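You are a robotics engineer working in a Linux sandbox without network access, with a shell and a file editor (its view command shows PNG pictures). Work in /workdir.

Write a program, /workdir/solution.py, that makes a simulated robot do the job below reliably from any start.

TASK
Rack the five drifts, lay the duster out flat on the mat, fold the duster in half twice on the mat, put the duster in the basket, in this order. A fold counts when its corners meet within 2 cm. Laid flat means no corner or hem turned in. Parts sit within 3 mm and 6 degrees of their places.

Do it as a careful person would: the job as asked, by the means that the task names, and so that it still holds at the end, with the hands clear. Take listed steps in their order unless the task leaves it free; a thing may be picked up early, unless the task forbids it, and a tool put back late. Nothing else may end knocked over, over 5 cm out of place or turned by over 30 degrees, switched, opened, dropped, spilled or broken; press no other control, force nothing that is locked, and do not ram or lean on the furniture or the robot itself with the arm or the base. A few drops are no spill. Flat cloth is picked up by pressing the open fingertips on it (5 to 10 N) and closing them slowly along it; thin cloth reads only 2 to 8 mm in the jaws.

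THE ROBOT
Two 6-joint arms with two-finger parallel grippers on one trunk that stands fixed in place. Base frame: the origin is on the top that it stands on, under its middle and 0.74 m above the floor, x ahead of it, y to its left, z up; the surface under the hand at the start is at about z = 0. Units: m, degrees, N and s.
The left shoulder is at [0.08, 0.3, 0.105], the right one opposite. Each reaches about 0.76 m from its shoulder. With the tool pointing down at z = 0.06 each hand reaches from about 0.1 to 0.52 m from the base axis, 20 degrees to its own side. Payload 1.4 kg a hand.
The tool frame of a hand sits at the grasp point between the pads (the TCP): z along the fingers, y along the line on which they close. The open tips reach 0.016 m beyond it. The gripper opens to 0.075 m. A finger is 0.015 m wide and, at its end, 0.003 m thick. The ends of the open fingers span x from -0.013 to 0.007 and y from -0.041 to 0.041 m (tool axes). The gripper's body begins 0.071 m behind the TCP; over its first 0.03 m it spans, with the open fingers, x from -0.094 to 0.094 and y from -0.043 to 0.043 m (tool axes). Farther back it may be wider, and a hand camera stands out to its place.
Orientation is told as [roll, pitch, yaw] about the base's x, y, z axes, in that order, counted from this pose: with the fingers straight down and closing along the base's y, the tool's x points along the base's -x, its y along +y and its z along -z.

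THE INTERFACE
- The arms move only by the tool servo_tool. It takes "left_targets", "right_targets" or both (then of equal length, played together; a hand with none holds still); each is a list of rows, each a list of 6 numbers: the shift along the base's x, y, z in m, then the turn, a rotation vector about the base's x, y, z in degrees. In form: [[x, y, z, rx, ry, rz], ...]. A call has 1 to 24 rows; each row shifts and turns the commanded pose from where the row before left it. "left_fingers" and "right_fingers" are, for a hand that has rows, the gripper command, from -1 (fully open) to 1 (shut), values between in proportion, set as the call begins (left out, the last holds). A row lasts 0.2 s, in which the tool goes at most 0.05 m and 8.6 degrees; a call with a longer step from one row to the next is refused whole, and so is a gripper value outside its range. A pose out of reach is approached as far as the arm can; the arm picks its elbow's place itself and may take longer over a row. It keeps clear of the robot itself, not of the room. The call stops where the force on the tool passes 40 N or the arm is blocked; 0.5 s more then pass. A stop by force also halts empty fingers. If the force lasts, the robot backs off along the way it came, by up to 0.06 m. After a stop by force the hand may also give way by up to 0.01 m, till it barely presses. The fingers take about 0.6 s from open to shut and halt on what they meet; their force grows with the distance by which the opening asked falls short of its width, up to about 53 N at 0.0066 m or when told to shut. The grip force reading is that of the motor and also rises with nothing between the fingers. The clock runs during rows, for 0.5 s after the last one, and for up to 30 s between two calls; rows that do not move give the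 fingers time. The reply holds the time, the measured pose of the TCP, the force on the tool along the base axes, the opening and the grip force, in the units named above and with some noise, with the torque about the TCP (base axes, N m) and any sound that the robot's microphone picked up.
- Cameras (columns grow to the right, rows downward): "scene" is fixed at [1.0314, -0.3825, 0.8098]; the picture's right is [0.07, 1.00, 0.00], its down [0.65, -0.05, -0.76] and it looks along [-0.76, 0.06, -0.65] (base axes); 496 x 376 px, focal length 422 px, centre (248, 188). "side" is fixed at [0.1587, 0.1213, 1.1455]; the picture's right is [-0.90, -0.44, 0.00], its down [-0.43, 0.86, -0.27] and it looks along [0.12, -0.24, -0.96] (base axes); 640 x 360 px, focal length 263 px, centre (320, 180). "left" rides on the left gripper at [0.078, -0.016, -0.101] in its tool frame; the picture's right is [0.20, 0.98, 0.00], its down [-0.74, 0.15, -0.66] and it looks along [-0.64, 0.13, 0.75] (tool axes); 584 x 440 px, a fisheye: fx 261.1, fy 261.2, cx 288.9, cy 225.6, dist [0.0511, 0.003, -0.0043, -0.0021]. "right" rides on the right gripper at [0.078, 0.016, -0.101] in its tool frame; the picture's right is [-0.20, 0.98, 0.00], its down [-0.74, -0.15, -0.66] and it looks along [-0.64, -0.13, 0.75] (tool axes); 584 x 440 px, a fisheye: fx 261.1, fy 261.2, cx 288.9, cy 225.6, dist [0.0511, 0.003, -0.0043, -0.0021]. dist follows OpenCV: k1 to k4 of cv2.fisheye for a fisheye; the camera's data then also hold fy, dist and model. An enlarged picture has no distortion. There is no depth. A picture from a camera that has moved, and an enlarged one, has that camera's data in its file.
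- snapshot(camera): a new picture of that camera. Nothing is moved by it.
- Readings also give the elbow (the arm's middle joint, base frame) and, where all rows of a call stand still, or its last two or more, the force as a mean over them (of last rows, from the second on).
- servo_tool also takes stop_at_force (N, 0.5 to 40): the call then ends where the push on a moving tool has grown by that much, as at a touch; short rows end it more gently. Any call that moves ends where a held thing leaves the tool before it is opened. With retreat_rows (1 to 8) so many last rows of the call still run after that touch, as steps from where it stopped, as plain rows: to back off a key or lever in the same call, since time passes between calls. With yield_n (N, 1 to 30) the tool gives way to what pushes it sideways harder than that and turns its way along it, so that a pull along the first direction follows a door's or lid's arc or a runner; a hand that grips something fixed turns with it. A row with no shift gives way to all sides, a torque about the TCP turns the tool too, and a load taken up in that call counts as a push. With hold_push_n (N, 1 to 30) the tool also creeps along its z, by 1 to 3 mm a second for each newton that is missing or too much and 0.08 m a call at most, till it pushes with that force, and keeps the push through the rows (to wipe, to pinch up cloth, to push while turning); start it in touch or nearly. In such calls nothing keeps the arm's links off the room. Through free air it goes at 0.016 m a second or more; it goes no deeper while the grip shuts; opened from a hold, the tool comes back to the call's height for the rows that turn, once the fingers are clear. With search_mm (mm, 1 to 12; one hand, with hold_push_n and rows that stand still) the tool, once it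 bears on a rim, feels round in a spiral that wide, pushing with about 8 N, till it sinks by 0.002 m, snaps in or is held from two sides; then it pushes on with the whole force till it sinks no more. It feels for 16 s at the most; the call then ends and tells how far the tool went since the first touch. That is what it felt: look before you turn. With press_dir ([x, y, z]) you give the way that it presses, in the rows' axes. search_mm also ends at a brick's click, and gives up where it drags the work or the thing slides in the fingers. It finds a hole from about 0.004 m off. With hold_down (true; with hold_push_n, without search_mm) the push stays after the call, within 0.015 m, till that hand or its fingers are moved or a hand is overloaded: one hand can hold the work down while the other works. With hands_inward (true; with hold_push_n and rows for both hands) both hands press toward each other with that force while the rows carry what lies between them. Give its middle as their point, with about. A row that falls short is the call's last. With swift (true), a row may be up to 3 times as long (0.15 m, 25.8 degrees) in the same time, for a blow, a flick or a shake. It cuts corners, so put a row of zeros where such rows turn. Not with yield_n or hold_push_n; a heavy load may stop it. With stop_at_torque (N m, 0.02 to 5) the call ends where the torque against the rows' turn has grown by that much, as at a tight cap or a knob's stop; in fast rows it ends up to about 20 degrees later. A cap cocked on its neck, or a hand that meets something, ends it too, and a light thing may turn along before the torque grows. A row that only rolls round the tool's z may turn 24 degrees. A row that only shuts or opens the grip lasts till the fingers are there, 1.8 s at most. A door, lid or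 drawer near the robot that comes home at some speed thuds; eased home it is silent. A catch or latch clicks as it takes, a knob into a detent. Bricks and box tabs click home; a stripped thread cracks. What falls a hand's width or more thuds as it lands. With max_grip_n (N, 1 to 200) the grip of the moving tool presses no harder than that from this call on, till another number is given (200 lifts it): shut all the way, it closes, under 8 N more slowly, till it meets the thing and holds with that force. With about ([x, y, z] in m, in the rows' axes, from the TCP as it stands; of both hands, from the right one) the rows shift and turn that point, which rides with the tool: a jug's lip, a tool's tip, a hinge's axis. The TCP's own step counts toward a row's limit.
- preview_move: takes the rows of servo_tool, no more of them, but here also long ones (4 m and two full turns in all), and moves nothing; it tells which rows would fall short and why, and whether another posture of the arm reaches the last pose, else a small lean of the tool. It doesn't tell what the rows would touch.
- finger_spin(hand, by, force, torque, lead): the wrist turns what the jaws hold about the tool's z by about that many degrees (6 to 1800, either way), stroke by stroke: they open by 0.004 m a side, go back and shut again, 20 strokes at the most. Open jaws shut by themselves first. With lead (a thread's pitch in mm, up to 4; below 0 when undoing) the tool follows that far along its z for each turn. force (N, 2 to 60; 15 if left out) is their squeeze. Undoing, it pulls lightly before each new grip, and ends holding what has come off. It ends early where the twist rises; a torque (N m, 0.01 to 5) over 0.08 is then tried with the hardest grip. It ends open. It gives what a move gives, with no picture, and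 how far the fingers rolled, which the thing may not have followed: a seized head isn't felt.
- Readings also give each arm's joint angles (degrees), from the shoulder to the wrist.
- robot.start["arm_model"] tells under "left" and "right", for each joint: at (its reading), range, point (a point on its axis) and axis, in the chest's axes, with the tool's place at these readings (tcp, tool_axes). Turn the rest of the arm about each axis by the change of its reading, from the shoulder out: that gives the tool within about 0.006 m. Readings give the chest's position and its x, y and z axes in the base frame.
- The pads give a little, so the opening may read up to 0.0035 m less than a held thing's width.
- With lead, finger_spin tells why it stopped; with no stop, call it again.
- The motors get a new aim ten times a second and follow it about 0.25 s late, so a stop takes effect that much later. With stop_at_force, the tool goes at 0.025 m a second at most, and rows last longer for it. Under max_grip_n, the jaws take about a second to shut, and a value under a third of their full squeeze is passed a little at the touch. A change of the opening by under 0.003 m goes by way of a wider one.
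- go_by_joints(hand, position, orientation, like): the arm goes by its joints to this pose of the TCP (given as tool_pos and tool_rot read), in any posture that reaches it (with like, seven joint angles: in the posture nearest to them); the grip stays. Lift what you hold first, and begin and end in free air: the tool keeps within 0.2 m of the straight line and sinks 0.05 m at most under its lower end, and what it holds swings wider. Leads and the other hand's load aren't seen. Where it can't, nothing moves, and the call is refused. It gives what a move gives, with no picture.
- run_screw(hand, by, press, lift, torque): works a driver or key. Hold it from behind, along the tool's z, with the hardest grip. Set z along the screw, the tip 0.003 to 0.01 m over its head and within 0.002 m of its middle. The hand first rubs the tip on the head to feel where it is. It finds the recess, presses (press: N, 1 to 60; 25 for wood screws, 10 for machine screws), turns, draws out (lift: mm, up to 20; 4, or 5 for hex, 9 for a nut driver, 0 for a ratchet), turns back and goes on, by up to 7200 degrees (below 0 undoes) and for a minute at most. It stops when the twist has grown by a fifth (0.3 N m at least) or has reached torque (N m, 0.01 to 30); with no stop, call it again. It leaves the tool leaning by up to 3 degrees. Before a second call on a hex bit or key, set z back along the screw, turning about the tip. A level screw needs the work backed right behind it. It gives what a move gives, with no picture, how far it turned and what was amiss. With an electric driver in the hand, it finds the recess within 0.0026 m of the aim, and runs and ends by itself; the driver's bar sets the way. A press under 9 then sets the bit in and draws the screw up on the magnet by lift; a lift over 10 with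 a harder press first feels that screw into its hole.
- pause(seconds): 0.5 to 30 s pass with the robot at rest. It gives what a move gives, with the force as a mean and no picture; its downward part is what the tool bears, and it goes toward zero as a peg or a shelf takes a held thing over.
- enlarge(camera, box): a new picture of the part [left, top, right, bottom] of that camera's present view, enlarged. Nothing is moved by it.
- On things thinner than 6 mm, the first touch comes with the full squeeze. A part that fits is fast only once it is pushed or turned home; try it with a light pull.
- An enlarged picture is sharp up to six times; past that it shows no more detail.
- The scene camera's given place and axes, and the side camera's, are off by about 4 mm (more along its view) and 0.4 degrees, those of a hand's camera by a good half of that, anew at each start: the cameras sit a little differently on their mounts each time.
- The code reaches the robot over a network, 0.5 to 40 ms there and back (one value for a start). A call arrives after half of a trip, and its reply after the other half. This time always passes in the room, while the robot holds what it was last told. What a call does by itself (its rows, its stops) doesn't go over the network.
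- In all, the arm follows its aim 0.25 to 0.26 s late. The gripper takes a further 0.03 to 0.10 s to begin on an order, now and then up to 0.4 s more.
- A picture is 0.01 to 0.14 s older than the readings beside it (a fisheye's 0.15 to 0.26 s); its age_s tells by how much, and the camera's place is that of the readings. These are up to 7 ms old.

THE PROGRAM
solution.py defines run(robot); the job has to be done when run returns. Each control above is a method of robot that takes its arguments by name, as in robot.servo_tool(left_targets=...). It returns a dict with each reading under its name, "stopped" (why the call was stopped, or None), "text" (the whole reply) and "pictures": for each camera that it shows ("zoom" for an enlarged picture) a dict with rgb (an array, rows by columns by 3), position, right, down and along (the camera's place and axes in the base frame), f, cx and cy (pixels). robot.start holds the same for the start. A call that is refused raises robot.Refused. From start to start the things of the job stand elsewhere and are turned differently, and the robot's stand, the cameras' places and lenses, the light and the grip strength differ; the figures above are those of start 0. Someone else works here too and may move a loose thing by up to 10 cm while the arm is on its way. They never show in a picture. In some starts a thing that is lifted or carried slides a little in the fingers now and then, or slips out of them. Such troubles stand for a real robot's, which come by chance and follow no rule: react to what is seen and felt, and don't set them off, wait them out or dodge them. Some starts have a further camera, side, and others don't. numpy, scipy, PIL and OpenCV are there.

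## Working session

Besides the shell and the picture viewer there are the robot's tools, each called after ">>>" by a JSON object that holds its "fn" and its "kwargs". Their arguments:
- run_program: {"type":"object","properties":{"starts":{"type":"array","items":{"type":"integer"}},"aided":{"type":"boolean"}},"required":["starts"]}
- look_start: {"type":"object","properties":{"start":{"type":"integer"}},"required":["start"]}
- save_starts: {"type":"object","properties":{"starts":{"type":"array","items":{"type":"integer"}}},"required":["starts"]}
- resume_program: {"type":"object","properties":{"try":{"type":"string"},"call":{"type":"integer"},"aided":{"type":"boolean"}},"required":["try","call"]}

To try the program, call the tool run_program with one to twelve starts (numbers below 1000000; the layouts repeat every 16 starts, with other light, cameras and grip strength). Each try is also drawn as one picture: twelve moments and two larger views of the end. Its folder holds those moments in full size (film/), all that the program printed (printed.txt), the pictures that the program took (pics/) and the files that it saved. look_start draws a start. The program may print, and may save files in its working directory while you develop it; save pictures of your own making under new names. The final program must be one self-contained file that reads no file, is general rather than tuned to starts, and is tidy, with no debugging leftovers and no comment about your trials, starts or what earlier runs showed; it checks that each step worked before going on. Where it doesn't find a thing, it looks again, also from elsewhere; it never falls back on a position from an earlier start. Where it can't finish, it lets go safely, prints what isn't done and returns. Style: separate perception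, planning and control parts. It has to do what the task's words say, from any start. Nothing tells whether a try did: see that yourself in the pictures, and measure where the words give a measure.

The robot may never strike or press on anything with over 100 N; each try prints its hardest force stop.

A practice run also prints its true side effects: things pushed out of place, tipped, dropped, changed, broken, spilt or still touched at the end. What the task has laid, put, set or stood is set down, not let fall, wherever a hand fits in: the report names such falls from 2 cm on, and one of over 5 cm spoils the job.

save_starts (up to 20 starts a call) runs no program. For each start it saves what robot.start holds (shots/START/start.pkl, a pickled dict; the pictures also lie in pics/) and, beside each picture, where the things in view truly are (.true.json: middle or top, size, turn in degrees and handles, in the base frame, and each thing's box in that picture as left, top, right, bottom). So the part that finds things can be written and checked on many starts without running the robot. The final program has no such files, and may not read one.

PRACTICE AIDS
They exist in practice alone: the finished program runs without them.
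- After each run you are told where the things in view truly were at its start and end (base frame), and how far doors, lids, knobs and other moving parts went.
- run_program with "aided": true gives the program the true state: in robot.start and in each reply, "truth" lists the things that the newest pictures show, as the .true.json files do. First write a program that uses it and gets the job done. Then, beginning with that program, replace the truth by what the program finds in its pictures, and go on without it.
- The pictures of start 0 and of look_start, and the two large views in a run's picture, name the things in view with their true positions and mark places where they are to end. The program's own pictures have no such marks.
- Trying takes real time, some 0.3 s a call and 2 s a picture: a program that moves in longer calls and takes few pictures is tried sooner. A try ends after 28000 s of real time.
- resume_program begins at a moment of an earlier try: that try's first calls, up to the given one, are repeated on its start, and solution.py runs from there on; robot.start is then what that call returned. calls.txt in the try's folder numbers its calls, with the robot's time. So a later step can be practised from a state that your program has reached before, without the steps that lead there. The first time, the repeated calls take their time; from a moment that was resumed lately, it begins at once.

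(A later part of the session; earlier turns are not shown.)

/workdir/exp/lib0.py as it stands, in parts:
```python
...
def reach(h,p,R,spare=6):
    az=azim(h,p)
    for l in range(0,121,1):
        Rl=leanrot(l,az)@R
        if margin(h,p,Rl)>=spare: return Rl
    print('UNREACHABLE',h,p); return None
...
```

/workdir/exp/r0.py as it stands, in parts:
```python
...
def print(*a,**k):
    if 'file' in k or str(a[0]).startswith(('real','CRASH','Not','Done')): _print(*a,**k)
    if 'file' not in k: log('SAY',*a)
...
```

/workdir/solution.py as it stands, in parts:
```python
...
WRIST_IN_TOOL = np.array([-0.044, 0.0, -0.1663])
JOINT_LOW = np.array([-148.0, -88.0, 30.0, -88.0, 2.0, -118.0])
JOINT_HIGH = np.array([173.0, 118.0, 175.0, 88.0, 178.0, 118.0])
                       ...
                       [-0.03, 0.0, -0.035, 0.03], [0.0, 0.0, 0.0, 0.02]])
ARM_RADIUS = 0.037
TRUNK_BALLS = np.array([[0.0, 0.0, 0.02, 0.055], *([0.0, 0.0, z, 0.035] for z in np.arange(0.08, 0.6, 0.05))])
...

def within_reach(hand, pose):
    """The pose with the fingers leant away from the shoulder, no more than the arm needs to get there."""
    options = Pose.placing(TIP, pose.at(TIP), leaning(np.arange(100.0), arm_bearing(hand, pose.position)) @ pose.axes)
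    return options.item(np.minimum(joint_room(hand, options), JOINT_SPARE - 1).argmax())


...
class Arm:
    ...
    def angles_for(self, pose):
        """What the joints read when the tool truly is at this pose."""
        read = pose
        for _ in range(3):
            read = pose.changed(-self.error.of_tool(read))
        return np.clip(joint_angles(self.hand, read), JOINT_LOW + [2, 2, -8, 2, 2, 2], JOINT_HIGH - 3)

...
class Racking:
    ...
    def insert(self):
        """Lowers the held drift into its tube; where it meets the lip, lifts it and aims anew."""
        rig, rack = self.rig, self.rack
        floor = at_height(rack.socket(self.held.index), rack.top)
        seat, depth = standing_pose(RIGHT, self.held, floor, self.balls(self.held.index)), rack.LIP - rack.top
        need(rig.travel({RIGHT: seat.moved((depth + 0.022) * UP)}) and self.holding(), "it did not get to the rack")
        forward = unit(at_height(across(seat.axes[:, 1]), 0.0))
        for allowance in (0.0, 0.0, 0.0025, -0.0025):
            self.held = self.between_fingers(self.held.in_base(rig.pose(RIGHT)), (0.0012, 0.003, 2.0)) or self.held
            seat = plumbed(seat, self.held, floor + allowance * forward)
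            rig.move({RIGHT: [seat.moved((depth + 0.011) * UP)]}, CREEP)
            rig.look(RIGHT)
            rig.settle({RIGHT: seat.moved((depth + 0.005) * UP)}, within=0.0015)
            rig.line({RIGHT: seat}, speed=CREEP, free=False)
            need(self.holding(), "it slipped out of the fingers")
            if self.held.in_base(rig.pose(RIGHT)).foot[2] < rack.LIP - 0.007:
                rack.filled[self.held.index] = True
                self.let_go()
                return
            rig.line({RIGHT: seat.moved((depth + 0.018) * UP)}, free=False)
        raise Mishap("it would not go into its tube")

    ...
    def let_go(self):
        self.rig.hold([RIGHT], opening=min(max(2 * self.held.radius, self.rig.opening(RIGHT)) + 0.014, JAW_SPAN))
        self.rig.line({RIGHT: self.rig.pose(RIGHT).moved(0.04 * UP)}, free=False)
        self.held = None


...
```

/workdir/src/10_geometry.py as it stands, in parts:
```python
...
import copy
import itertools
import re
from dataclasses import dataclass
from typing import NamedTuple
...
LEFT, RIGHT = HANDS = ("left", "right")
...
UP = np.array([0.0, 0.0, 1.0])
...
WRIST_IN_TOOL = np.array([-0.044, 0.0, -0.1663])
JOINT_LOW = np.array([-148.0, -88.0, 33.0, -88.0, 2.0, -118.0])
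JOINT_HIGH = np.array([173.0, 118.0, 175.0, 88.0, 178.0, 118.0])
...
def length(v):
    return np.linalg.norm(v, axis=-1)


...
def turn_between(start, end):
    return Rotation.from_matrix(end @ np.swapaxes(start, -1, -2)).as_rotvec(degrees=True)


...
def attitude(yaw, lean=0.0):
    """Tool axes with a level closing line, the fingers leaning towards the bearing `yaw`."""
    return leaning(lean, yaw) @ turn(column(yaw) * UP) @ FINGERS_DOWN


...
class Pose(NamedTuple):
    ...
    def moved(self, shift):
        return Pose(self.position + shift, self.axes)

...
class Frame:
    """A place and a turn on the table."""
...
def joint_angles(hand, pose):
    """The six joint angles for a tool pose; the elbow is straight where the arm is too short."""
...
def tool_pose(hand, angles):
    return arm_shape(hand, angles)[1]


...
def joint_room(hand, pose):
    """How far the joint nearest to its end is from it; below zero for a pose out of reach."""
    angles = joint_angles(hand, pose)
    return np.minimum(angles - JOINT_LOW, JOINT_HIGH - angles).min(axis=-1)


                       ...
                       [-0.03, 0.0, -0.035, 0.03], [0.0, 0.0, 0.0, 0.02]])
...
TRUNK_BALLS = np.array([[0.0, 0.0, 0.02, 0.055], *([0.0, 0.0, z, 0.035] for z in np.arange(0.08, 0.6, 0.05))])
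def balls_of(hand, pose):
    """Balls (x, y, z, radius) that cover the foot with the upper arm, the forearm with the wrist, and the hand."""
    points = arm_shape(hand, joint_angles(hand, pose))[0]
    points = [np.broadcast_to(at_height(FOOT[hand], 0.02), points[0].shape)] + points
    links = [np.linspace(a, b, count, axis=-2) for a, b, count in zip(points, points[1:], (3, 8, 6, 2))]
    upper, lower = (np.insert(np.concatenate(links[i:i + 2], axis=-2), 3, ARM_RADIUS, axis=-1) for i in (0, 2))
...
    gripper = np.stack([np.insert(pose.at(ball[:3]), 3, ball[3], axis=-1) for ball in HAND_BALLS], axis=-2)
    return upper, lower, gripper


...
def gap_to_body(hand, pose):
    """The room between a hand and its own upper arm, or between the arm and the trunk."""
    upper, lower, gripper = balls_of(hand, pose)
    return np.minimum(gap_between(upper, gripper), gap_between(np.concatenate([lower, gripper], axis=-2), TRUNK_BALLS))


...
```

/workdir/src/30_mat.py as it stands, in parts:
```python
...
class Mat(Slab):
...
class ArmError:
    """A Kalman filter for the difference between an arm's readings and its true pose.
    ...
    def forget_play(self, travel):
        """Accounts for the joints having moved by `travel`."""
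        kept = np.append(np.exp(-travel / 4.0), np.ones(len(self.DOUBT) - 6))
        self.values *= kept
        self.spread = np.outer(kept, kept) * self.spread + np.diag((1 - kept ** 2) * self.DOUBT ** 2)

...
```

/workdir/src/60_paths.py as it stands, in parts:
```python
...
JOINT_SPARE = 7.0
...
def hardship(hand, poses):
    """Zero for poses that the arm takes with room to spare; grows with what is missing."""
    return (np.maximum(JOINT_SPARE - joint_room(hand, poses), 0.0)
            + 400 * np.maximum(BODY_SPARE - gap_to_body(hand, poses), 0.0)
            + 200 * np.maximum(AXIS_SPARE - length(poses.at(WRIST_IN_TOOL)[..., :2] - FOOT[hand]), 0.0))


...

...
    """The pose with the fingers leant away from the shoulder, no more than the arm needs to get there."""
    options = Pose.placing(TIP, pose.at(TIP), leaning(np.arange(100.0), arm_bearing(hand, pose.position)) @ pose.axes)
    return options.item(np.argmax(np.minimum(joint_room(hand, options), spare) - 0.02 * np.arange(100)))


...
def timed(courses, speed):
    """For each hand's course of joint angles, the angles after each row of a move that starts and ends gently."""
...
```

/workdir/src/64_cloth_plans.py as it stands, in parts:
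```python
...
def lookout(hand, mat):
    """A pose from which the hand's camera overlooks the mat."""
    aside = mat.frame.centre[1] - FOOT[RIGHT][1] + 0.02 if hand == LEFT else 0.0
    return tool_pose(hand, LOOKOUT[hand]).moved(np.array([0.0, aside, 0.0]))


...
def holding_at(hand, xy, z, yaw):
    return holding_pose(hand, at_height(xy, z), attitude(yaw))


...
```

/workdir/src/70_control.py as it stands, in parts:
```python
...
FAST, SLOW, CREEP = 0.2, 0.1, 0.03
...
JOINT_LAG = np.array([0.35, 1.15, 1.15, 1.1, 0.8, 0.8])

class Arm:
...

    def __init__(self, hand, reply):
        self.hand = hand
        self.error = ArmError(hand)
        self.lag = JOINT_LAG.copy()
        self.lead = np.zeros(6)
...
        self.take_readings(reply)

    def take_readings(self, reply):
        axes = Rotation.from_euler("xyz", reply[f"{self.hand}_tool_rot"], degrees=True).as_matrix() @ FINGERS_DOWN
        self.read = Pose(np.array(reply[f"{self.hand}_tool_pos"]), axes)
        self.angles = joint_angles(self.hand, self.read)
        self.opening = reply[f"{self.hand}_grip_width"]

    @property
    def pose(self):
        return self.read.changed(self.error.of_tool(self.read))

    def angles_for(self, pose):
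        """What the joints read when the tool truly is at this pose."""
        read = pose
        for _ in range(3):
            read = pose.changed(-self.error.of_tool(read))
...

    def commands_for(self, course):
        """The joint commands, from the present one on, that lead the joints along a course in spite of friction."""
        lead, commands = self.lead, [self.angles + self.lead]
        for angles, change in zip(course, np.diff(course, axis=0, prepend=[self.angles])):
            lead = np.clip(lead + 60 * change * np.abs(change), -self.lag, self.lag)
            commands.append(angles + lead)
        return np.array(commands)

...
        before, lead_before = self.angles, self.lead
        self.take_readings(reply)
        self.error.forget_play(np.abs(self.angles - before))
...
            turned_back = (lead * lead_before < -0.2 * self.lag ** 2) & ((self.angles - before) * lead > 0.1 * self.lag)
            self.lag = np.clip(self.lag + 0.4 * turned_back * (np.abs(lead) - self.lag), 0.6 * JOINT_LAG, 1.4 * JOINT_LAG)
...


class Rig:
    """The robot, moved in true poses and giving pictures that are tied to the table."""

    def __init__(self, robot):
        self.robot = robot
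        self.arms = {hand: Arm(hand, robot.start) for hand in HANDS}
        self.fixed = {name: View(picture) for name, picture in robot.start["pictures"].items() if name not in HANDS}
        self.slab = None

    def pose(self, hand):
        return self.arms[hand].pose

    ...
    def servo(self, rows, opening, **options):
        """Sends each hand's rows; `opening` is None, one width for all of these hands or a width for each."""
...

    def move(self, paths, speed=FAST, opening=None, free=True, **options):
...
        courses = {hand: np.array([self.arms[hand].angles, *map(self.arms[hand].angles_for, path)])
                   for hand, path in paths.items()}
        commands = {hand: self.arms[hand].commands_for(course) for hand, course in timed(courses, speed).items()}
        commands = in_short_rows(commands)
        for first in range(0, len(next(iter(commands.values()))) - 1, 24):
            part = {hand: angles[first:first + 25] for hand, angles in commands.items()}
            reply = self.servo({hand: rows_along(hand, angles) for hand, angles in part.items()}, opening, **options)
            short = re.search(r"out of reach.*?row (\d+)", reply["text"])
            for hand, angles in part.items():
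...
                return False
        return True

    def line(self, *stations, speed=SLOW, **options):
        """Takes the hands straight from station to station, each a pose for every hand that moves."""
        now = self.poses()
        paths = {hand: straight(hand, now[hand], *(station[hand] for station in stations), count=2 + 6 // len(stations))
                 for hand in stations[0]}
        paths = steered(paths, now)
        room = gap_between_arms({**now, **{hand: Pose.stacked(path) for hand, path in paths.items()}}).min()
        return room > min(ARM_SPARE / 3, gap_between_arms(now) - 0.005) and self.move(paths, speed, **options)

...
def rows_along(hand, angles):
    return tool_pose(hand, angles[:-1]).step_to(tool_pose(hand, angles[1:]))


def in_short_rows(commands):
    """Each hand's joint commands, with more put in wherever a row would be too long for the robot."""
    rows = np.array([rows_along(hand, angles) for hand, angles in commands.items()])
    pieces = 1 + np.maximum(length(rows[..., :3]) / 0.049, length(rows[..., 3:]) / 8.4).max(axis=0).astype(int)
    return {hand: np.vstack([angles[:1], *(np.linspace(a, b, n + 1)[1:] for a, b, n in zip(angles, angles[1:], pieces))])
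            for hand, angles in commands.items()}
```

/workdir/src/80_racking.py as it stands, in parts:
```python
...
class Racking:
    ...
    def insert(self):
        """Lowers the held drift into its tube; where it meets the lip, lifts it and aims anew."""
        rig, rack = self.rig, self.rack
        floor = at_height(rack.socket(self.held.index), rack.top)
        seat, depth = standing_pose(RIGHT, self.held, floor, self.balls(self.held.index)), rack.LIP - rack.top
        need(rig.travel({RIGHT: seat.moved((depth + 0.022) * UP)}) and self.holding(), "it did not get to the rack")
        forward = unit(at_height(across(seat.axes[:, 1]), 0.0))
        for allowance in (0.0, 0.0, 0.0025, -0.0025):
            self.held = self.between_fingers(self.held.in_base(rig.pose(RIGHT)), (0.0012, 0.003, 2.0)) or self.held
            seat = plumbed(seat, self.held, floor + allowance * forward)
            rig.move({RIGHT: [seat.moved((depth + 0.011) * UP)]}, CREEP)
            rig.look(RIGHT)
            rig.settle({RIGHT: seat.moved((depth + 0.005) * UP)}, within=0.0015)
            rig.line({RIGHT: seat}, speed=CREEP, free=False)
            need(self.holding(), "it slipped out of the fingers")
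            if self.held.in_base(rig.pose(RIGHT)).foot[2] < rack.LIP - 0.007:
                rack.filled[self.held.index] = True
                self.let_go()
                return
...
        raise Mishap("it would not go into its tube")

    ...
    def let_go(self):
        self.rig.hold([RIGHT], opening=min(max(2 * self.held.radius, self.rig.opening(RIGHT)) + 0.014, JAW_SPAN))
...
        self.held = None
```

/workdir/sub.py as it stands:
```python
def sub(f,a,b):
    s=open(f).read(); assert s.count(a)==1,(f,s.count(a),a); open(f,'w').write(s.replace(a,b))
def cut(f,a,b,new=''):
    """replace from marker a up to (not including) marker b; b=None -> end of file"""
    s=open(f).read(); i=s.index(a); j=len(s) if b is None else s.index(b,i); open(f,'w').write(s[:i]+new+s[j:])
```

```bash
cd /workdir; grep -n "free=False" src/80_racking.py | cut -c1-140; python3 - <<'E'
from sub import *
f='src/10_geometry.py'
sub(f,'import itertools\n','import itertools\nimport re\n')
sub(f,'[-148.0, -88.0, 30.0,','[-148.0, -88.0, 33.0,')
sub(f,'''    gripper = np.stack([np.insert(pose.at''','''    upper[..., :4, 3] = FOOT_RADIUS
    gripper = np.stack([np.insert(pose.at''')
sub(f,'ARM_RADIUS = 0.037','ARM_RADIUS, FOOT_RADIUS = 0.037, 0.052')
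f='src/60_paths.py'
sub(f,'def within_reach(hand, pose):','def within_reach(hand, pose, spare=JOINT_SPARE - 1):')
sub(f,'np.minimum(joint_room(hand, options), JOINT_SPARE - 1).argmax()','np.argmax(np.minimum(joint_room(hand, options), spare) - 0.02 * np.arange(100))')
f='src/70_control.py'
cut(f,'class Arm:','    def take_readings','''class Arm:
    """One arm: what it reads, where it truly is, and how far each joint's command leads its reading."""

    def __init__(self, hand, reply):
        self.hand = hand
        self.error = ArmError(hand)
        self.lag = JOINT_LAG.copy()
        self.lead = np.zeros(6)
        self.free = True
        self.take_readings(reply)

''')
sub(f,'''        return np.clip(joint_angles(self.hand, read), JOINT_LOW + [2, 2, -8, 2, 2, 2], JOINT_HIGH - 3)''',
'''        return np.clip(joint_angles(self.hand, within_reach(self.hand, read, 3.0)), JOINT_LOW + 2, JOINT_HIGH - 3)''')
cut(f,'    def note_move','class Rig','''    def note_move(self, reply, command, free):
        """Takes in the reply to a move that ended at this command. Moves through free air show how great the lags are."""
        before, lead_before = self.angles, self.lead
        self.take_readings(reply)
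        self.error.forget_play(np.abs(self.angles - before))
        lead = np.zeros(6) if reply["stopped"] else command - self.angles
        if free and self.free:
            turned_back = (lead * lead_before < -0.2 * self.lag ** 2) & ((self.angles - before) * lead > 0.1 * self.lag)
            self.lag = np.clip(self.lag + 0.4 * turned_back * (np.abs(lead) - self.lag), 0.6 * JOINT_LAG, 1.4 * JOINT_LAG)
        self.lead, self.free = np.clip(lead, -self.lag, self.lag) if free else lead, free


''')
cut(f,'    def move(self','    def line(','''    def move(self, paths, speed=FAST, opening=None, free=True, **options):
        """Takes each hand through its poses, to end in free air or in touch. Returns whether the move ran to its end."""
        courses = {hand: np.array([self.arms[hand].angles, *map(self.arms[hand].angles_for, path)])
                   for hand, path in paths.items()}
        commands = {hand: self.arms[hand].commands_for(course) for hand, course in timed(courses, speed).items()}
        commands = in_short_rows(commands)
        for first in range(0, len(next(iter(commands.values()))) - 1, 24):
            part = {hand: angles[first:first + 25] for hand, angles in commands.items()}
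            reply = self.servo({hand: rows_along(hand, angles) for hand, angles in part.items()}, opening, **options)
            short = re.search(r"out of reach.*?row (\\d+)", reply["text"])
            for hand, angles in part.items():
                self.arms[hand].note_move(reply, angles[int(short[1]) if short else -1], free and not short)
            if reply["stopped"] or short:
                return False
        return True

''')
f='src/80_racking.py'
sub(f,'rig.line({RIGHT: seat.moved((depth + 0.018) * UP)}, free=False)','rig.line({RIGHT: seat.moved((depth + 0.018) * UP)})')
sub(f,'self.rig.line({RIGHT: self.rig.pose(RIGHT).moved(0.04 * UP)}, free=False)','self.rig.line({RIGHT: self.rig.pose(RIGHT).moved(0.04 * UP)})')
E
python3 - <<'E'
from dev import *
def P(h,j): return tool_pose(h,np.array(j)[[0,1,3,4,5,6]])
for j in ([-69.8,-35.2,0,128.1,84.3,77.6,32.7],[-68.9,-35.5,0,130.1,81.3,76,29.5],[58.3,-28,0,139.1,71.1,90,82.1],[55.3,-25.5,0,147.3,55.2,87.4,80.7],[-47.8,-19.4,0,134.4,77.5,85.1,-44.4]): print(gap_to_body(RIGHT,P(RIGHT,j)).round(3))
for y in (-0.42,-0.39,-0.36):
  for x in (0.15,0.175,0.2):
    r=[]
    for yaw in (-130,-90,-45,0,45,90):
        p=holding_at(RIGHT,[x,y],0.004,yaw); r.append(f'{float(hardship(RIGHT,p)):.0f}/{np.degrees(np.arccos(min(1,-p.axes[2,2]))):.0f}/{length(turn_between(attitude(yaw),p.axes)):.0f}/n{joint_angles(RIGHT,p)[3]:.0f}')
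    print(x,y,r)
m=Mat(Frame(np.array([.22,-.3]),0)); print([hardship(h,lookout(h,m)) for h in HANDS])
E
grep -h "out of reach" runs/0{18,20}*/log.txt | grep -oP "as the arm can: \K.*?\(" | sort | uniq -c | sort -rn | tail -5; sed -n '/#3[0-9]\]/,/#60\]/p' runs/020_start65/log.txt | cut -c1-170 | head -30; grep -E "SURVEY|DOWN|FING 4" runs/020_start56/log.txt | tail -12 | cut -c1-170
```

```text
106:        need(rig.line({RIGHT: grasp}, speed=2 * CREEP if drift.axis[2] > 0.9 else CREEP, free=False), "the hand met something")
125:            rig.line({RIGHT: seat}, speed=CREEP, free=False)
131:            rig.line({RIGHT: seat.moved((depth + 0.018) * UP)}, free=False)
140:            self.rig.line({RIGHT: pose.moved(-0.003 * UP)}, speed=CREEP, free=False)
146:        self.rig.line({RIGHT: self.rig.pose(RIGHT).moved(0.04 * UP)}, free=False)
0.024
0.025
0.017
0.019
0.012
0.15 -0.42 ['0/6/6/n56', '0/6/16/n56', '0/24/28/n66', '0/6/6/n55', '0/12/12/n62', '0/24/28/n69']
0.175 -0.42 ['0/0/0/n54', '0/0/15/n52', '0/24/28/n66', '0/6/6/n54', '0/0/0/n54', '0/0/30/n55']
0.2 -0.42 ['0/0/0/n53', '0/0/0/n51', '0/24/24/n69', '0/6/6/n51', '0/0/0/n52', '0/0/15/n54']
0.15 -0.39 ['0/18/18/n65', '0/12/19/n61', '0/30/42/n68', '0/12/19/n61', '0/24/24/n69', '0/30/33/n72']
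0.175 -0.39 ['0/12/12/n61', '0/12/12/n59', '0/18/35/n63', '0/18/18/n62', '0/12/12/n61', '0/24/24/n69']
0.2 -0.39 ['0/0/0/n54', '0/0/0/n52', '0/18/23/n63', '0/6/16/n54', '0/0/0/n53', '0/12/12/n62']
0.15 -0.36 ['0/30/30/n72', '0/24/24/n66', '0/30/42/n68', '0/24/28/n66', '0/30/30/n70', '0/42/42/n77']
0.175 -0.36 ['0/24/24/n67', '0/12/12/n60', '0/18/35/n63', '0/30/30/n68', '0/18/18/n64', '0/30/30/n74']
0.2 -0.36 ['0/12/12/n59', '0/0/0/n54', '0/24/24/n66', '0/24/24/n66', '0/0/0/n54', '0/12/12/n62']
[np.float64(0.0), np.float64(0.0)]
      1 row 7 (
      1 row 6 (
      1 row 5 (
      1 row 12 (
      1 row 11 (
[30s #33] SURVEY [0 0 0 0 0] [(0, 3, 0), (1, 4, 73), (2, 2, 0), (3, 2, 0), (4, 4, 0)]
[41s #42]   FING 0  chg [3.7, -0.0, 0.1] err [-0.2, -1.7, -1.0] tilt 0 0.5 slant 8 head [-8.3, 3.3, -11.7]
[44s #45]   FING 0  chg [-3.6, 5.2, -2.4] err [-3.1, 0.3, -2.6] tilt 0 1.9 slant 6 head [-11.9, -0.1, -9.0]
[52s #51]   STOPPED: stopped in row 6 (right hand): the force on the tool passed its limit at 40 N (the readings are from after the stop); the commanded pose is now the m
[52s #51]   DOWN [1.1, -20.2, 19.7] [0.9, -1.4, 5.3]
[54s #54]   FING 0  chg [-0.2, -0.9, 3.9] err [-0.8, -3.2, -2.4] tilt 3 2.3 slant 5 head [-9.9, 0.0, -15.1]
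[59s #59]   DOWN [-0.4, 0.1, 23.3] [-0.7, -1.5, 11.9]
[61s #62]   FING 0  chg [0.4, -0.3, -0.1] err [-0.0, -1.4, -1.5] tilt 3 0.2 slant 5 head [-9.2, -0.1, -15.4]
[66s #67]   DOWN [1.5, 1.4, 24.0] [-0.5, -2.4, 9.4]
[67s #70]   FING 0  chg [-0.0, 0.1, -0.9] err [-0.9, -0.8, -2.5] tilt 4 0.7 slant 5 head [-9.1, 0.2, -16.3]
[74s #76]   DOWN [-1.0, -2.2, 12.6] [0.5, -1.6, 4.5]
[79s #82] SURVEY [1 0 0 0 0] [(1, 2, 68), (2, 3, 0), (3, 4, 0), (4, 3, 0)]
[90s #91]   FING 2  chg [0.8, 0.9, 0.4] err [1.1, -0.5, 0.8] tilt 0 0.9 slant 8 head [-5.9, -0.5, -8.8]
[93s #94]   FING 2  chg [1.2, 2.4, 3.0] err [-0.3, 1.4, 0.2] tilt 1 2.4 slant 5 head [-4.3, 0.4, -10.0]
[100s #100]   DOWN [-0.8, 2.3, 23.9] [1.8, 0.2, 16.0]
[101s #103]   FING 2  chg [-0.1, 0.6, 1.8] err [0.5, 1.2, 1.6] tilt 5 1.0 slant 6 head [-4.1, -0.0, -11.3]
[108s #109]   DOWN [-1.7, 1.8, 24.6] [1.4, -1.4, 15.1]
[109s #112]   FING 2  chg [-1.1, 0.7, 0.2] err [0.1, 2.6, 0.7] tilt 4 0.8 slant 7 head [-4.7, 0.3, -11.0]
[115s #118]   DOWN [-2.1, 2.3, 24.5] [0.7, -1.1, 15.9]
[116s #121]   FING 2  chg [-0.8, 1.1, 0.5] err [1.2, 1.7, 0.3] tilt 4 0.2 slant 7 head [-4.8, 0.0, -10.9]
[120s #124]   DOWN [1.4, -0.6, 9.5] [-0.1, -0.5, 3.8]
[124s #130] SURVEY [1 0 1 0 0] [(1, 2, 74), (3, 3, 0), (4, 4, 0)]
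[135s #139]   FING 4 NONE chg [0.0, 0.0, 0.0] err [2.3, -1.3, -3.8] tilt 0 0.2 slant 24 head [-8.8, 0.0, -6.4]
[139s #142]   FING 4  chg [0.0, 0.3, 7.4] err [-0.3, 0.7, -1.0] tilt 1 1.6 slant 20 head [-13.7, 0.2, -15.0]
[145s #147]   DOWN [0.2, -2.9, 14.4] [0.2, 1.0, 6.4]
[149s #153] SURVEY [1 0 1 0 1] [(1, 2, 79), (3, 3, 0)]
[161s #162]   FING 3  chg [3.0, -4.1, 0.2] err [5.6, -2.9, -0.3] tilt 0 0.9 slant 33 head [-23.7, -0.2, -12.0]
[165s #165]   FING 3  chg [-0.4, 1.4, -1.1] err [-5.4, -4.4, -3.3] tilt 3 3.4 slant 34 head [-27.0, -0.7, -8.6]
[171s #170]   DOWN [3.3, -9.8, 23.5] [0.2, 2.7, 10.5]
[172s #173]   FING 3  chg [-0.8, -0.4, -0.4] err [-2.4, -8.3, -1.9] tilt 2 0.9 slant 34 head [-25.4, -1.0, -10.2]
[184s #174]   DOWN [158.6, 32.4, 3.0] [0.6, 0.8, 2.6]
[192s #180] SURVEY [1 1 1 1 0] [(4, 3, 0)]
[201s #188]   FING 4  chg [1.6, 1.4, -0.3] err [0.3, 2.0, -1.2] tilt 180 1.7 slant -1 head [-0.6, 0.3, -6.9]
[204s #191]   FING 4  chg [1.1, 2.7, -4.7] err [0.1, 2.1, -2.9] tilt 178 0.5 slant -1 head [-2.6, -0.1, -2.9]
[210s #196]   DOWN [-0.3, 0.6, 20.7] [-0.1, -4.6, 13.2]
[211s #199]   FING 4  chg [0.1, -0.2, 0.8] err [0.9, -0.5, -3.7] tilt 178 0.3 slant -1 head [-2.1, 0.1, -6.0]
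[217s #204]   DOWN [-1.7, 2.7, 22.7] [1.6, -2.4, 13.7]
[218s #207]   FING 4  chg [0.4, 0.5, 1.8] err [0.4, -0.3, 0.3] tilt 178 0.8 slant -2 head [0.5, 0.6, -8.0]
[225s #213]   DOWN [-0.9, 3.7, 24.9] [0.8, -3.1, 14.8]
[226s #216]   FING 4  chg [-0.4, -0.8, 0.0] err [0.7, 0.4, 0.9] tilt 178 0.7 slant -2 head [1.1, 0.5, -8.6]
[233s #222]   DOWN [-0.6, 6.7, 16.3] [-0.7, -0.7, 5.8]
[238s #228] SURVEY [1 1 1 1 1] []
```

```bash
cd /workdir && wc -l src/*.py exp/*.py
```

```text
   236 src/10_geometry.py
   154 src/20_views.py
   219 src/30_mat.py
   202 src/40_drifts.py
    89 src/45_duster.py
   123 src/60_paths.py
   105 src/62_drift_plans.py
   156 src/64_cloth_plans.py
   179 src/70_control.py
   147 src/80_racking.py
   109 src/82_duster.py
    66 exp/c1.py
    79 exp/c2.py
    47 exp/d1.py
    41 exp/devlib.py
    37 exp/e1.py
     5 exp/e10.py
     8 exp/e11.py
    20 exp/e12.py
    22 exp/e2.py
    33 exp/e3.py
    21 exp/e4.py
    33 exp/e5.py
    21 exp/e6.py
    20 exp/e7.py
    22 exp/e8.py
    59 exp/e9.py
     7 exp/f1.py
     9 exp/f2.py
    32 exp/g0.py
     7 exp/g1.py
   169 exp/lib0.py
    28 exp/r0.py
     2 exp/r1.py
  2507 total
```

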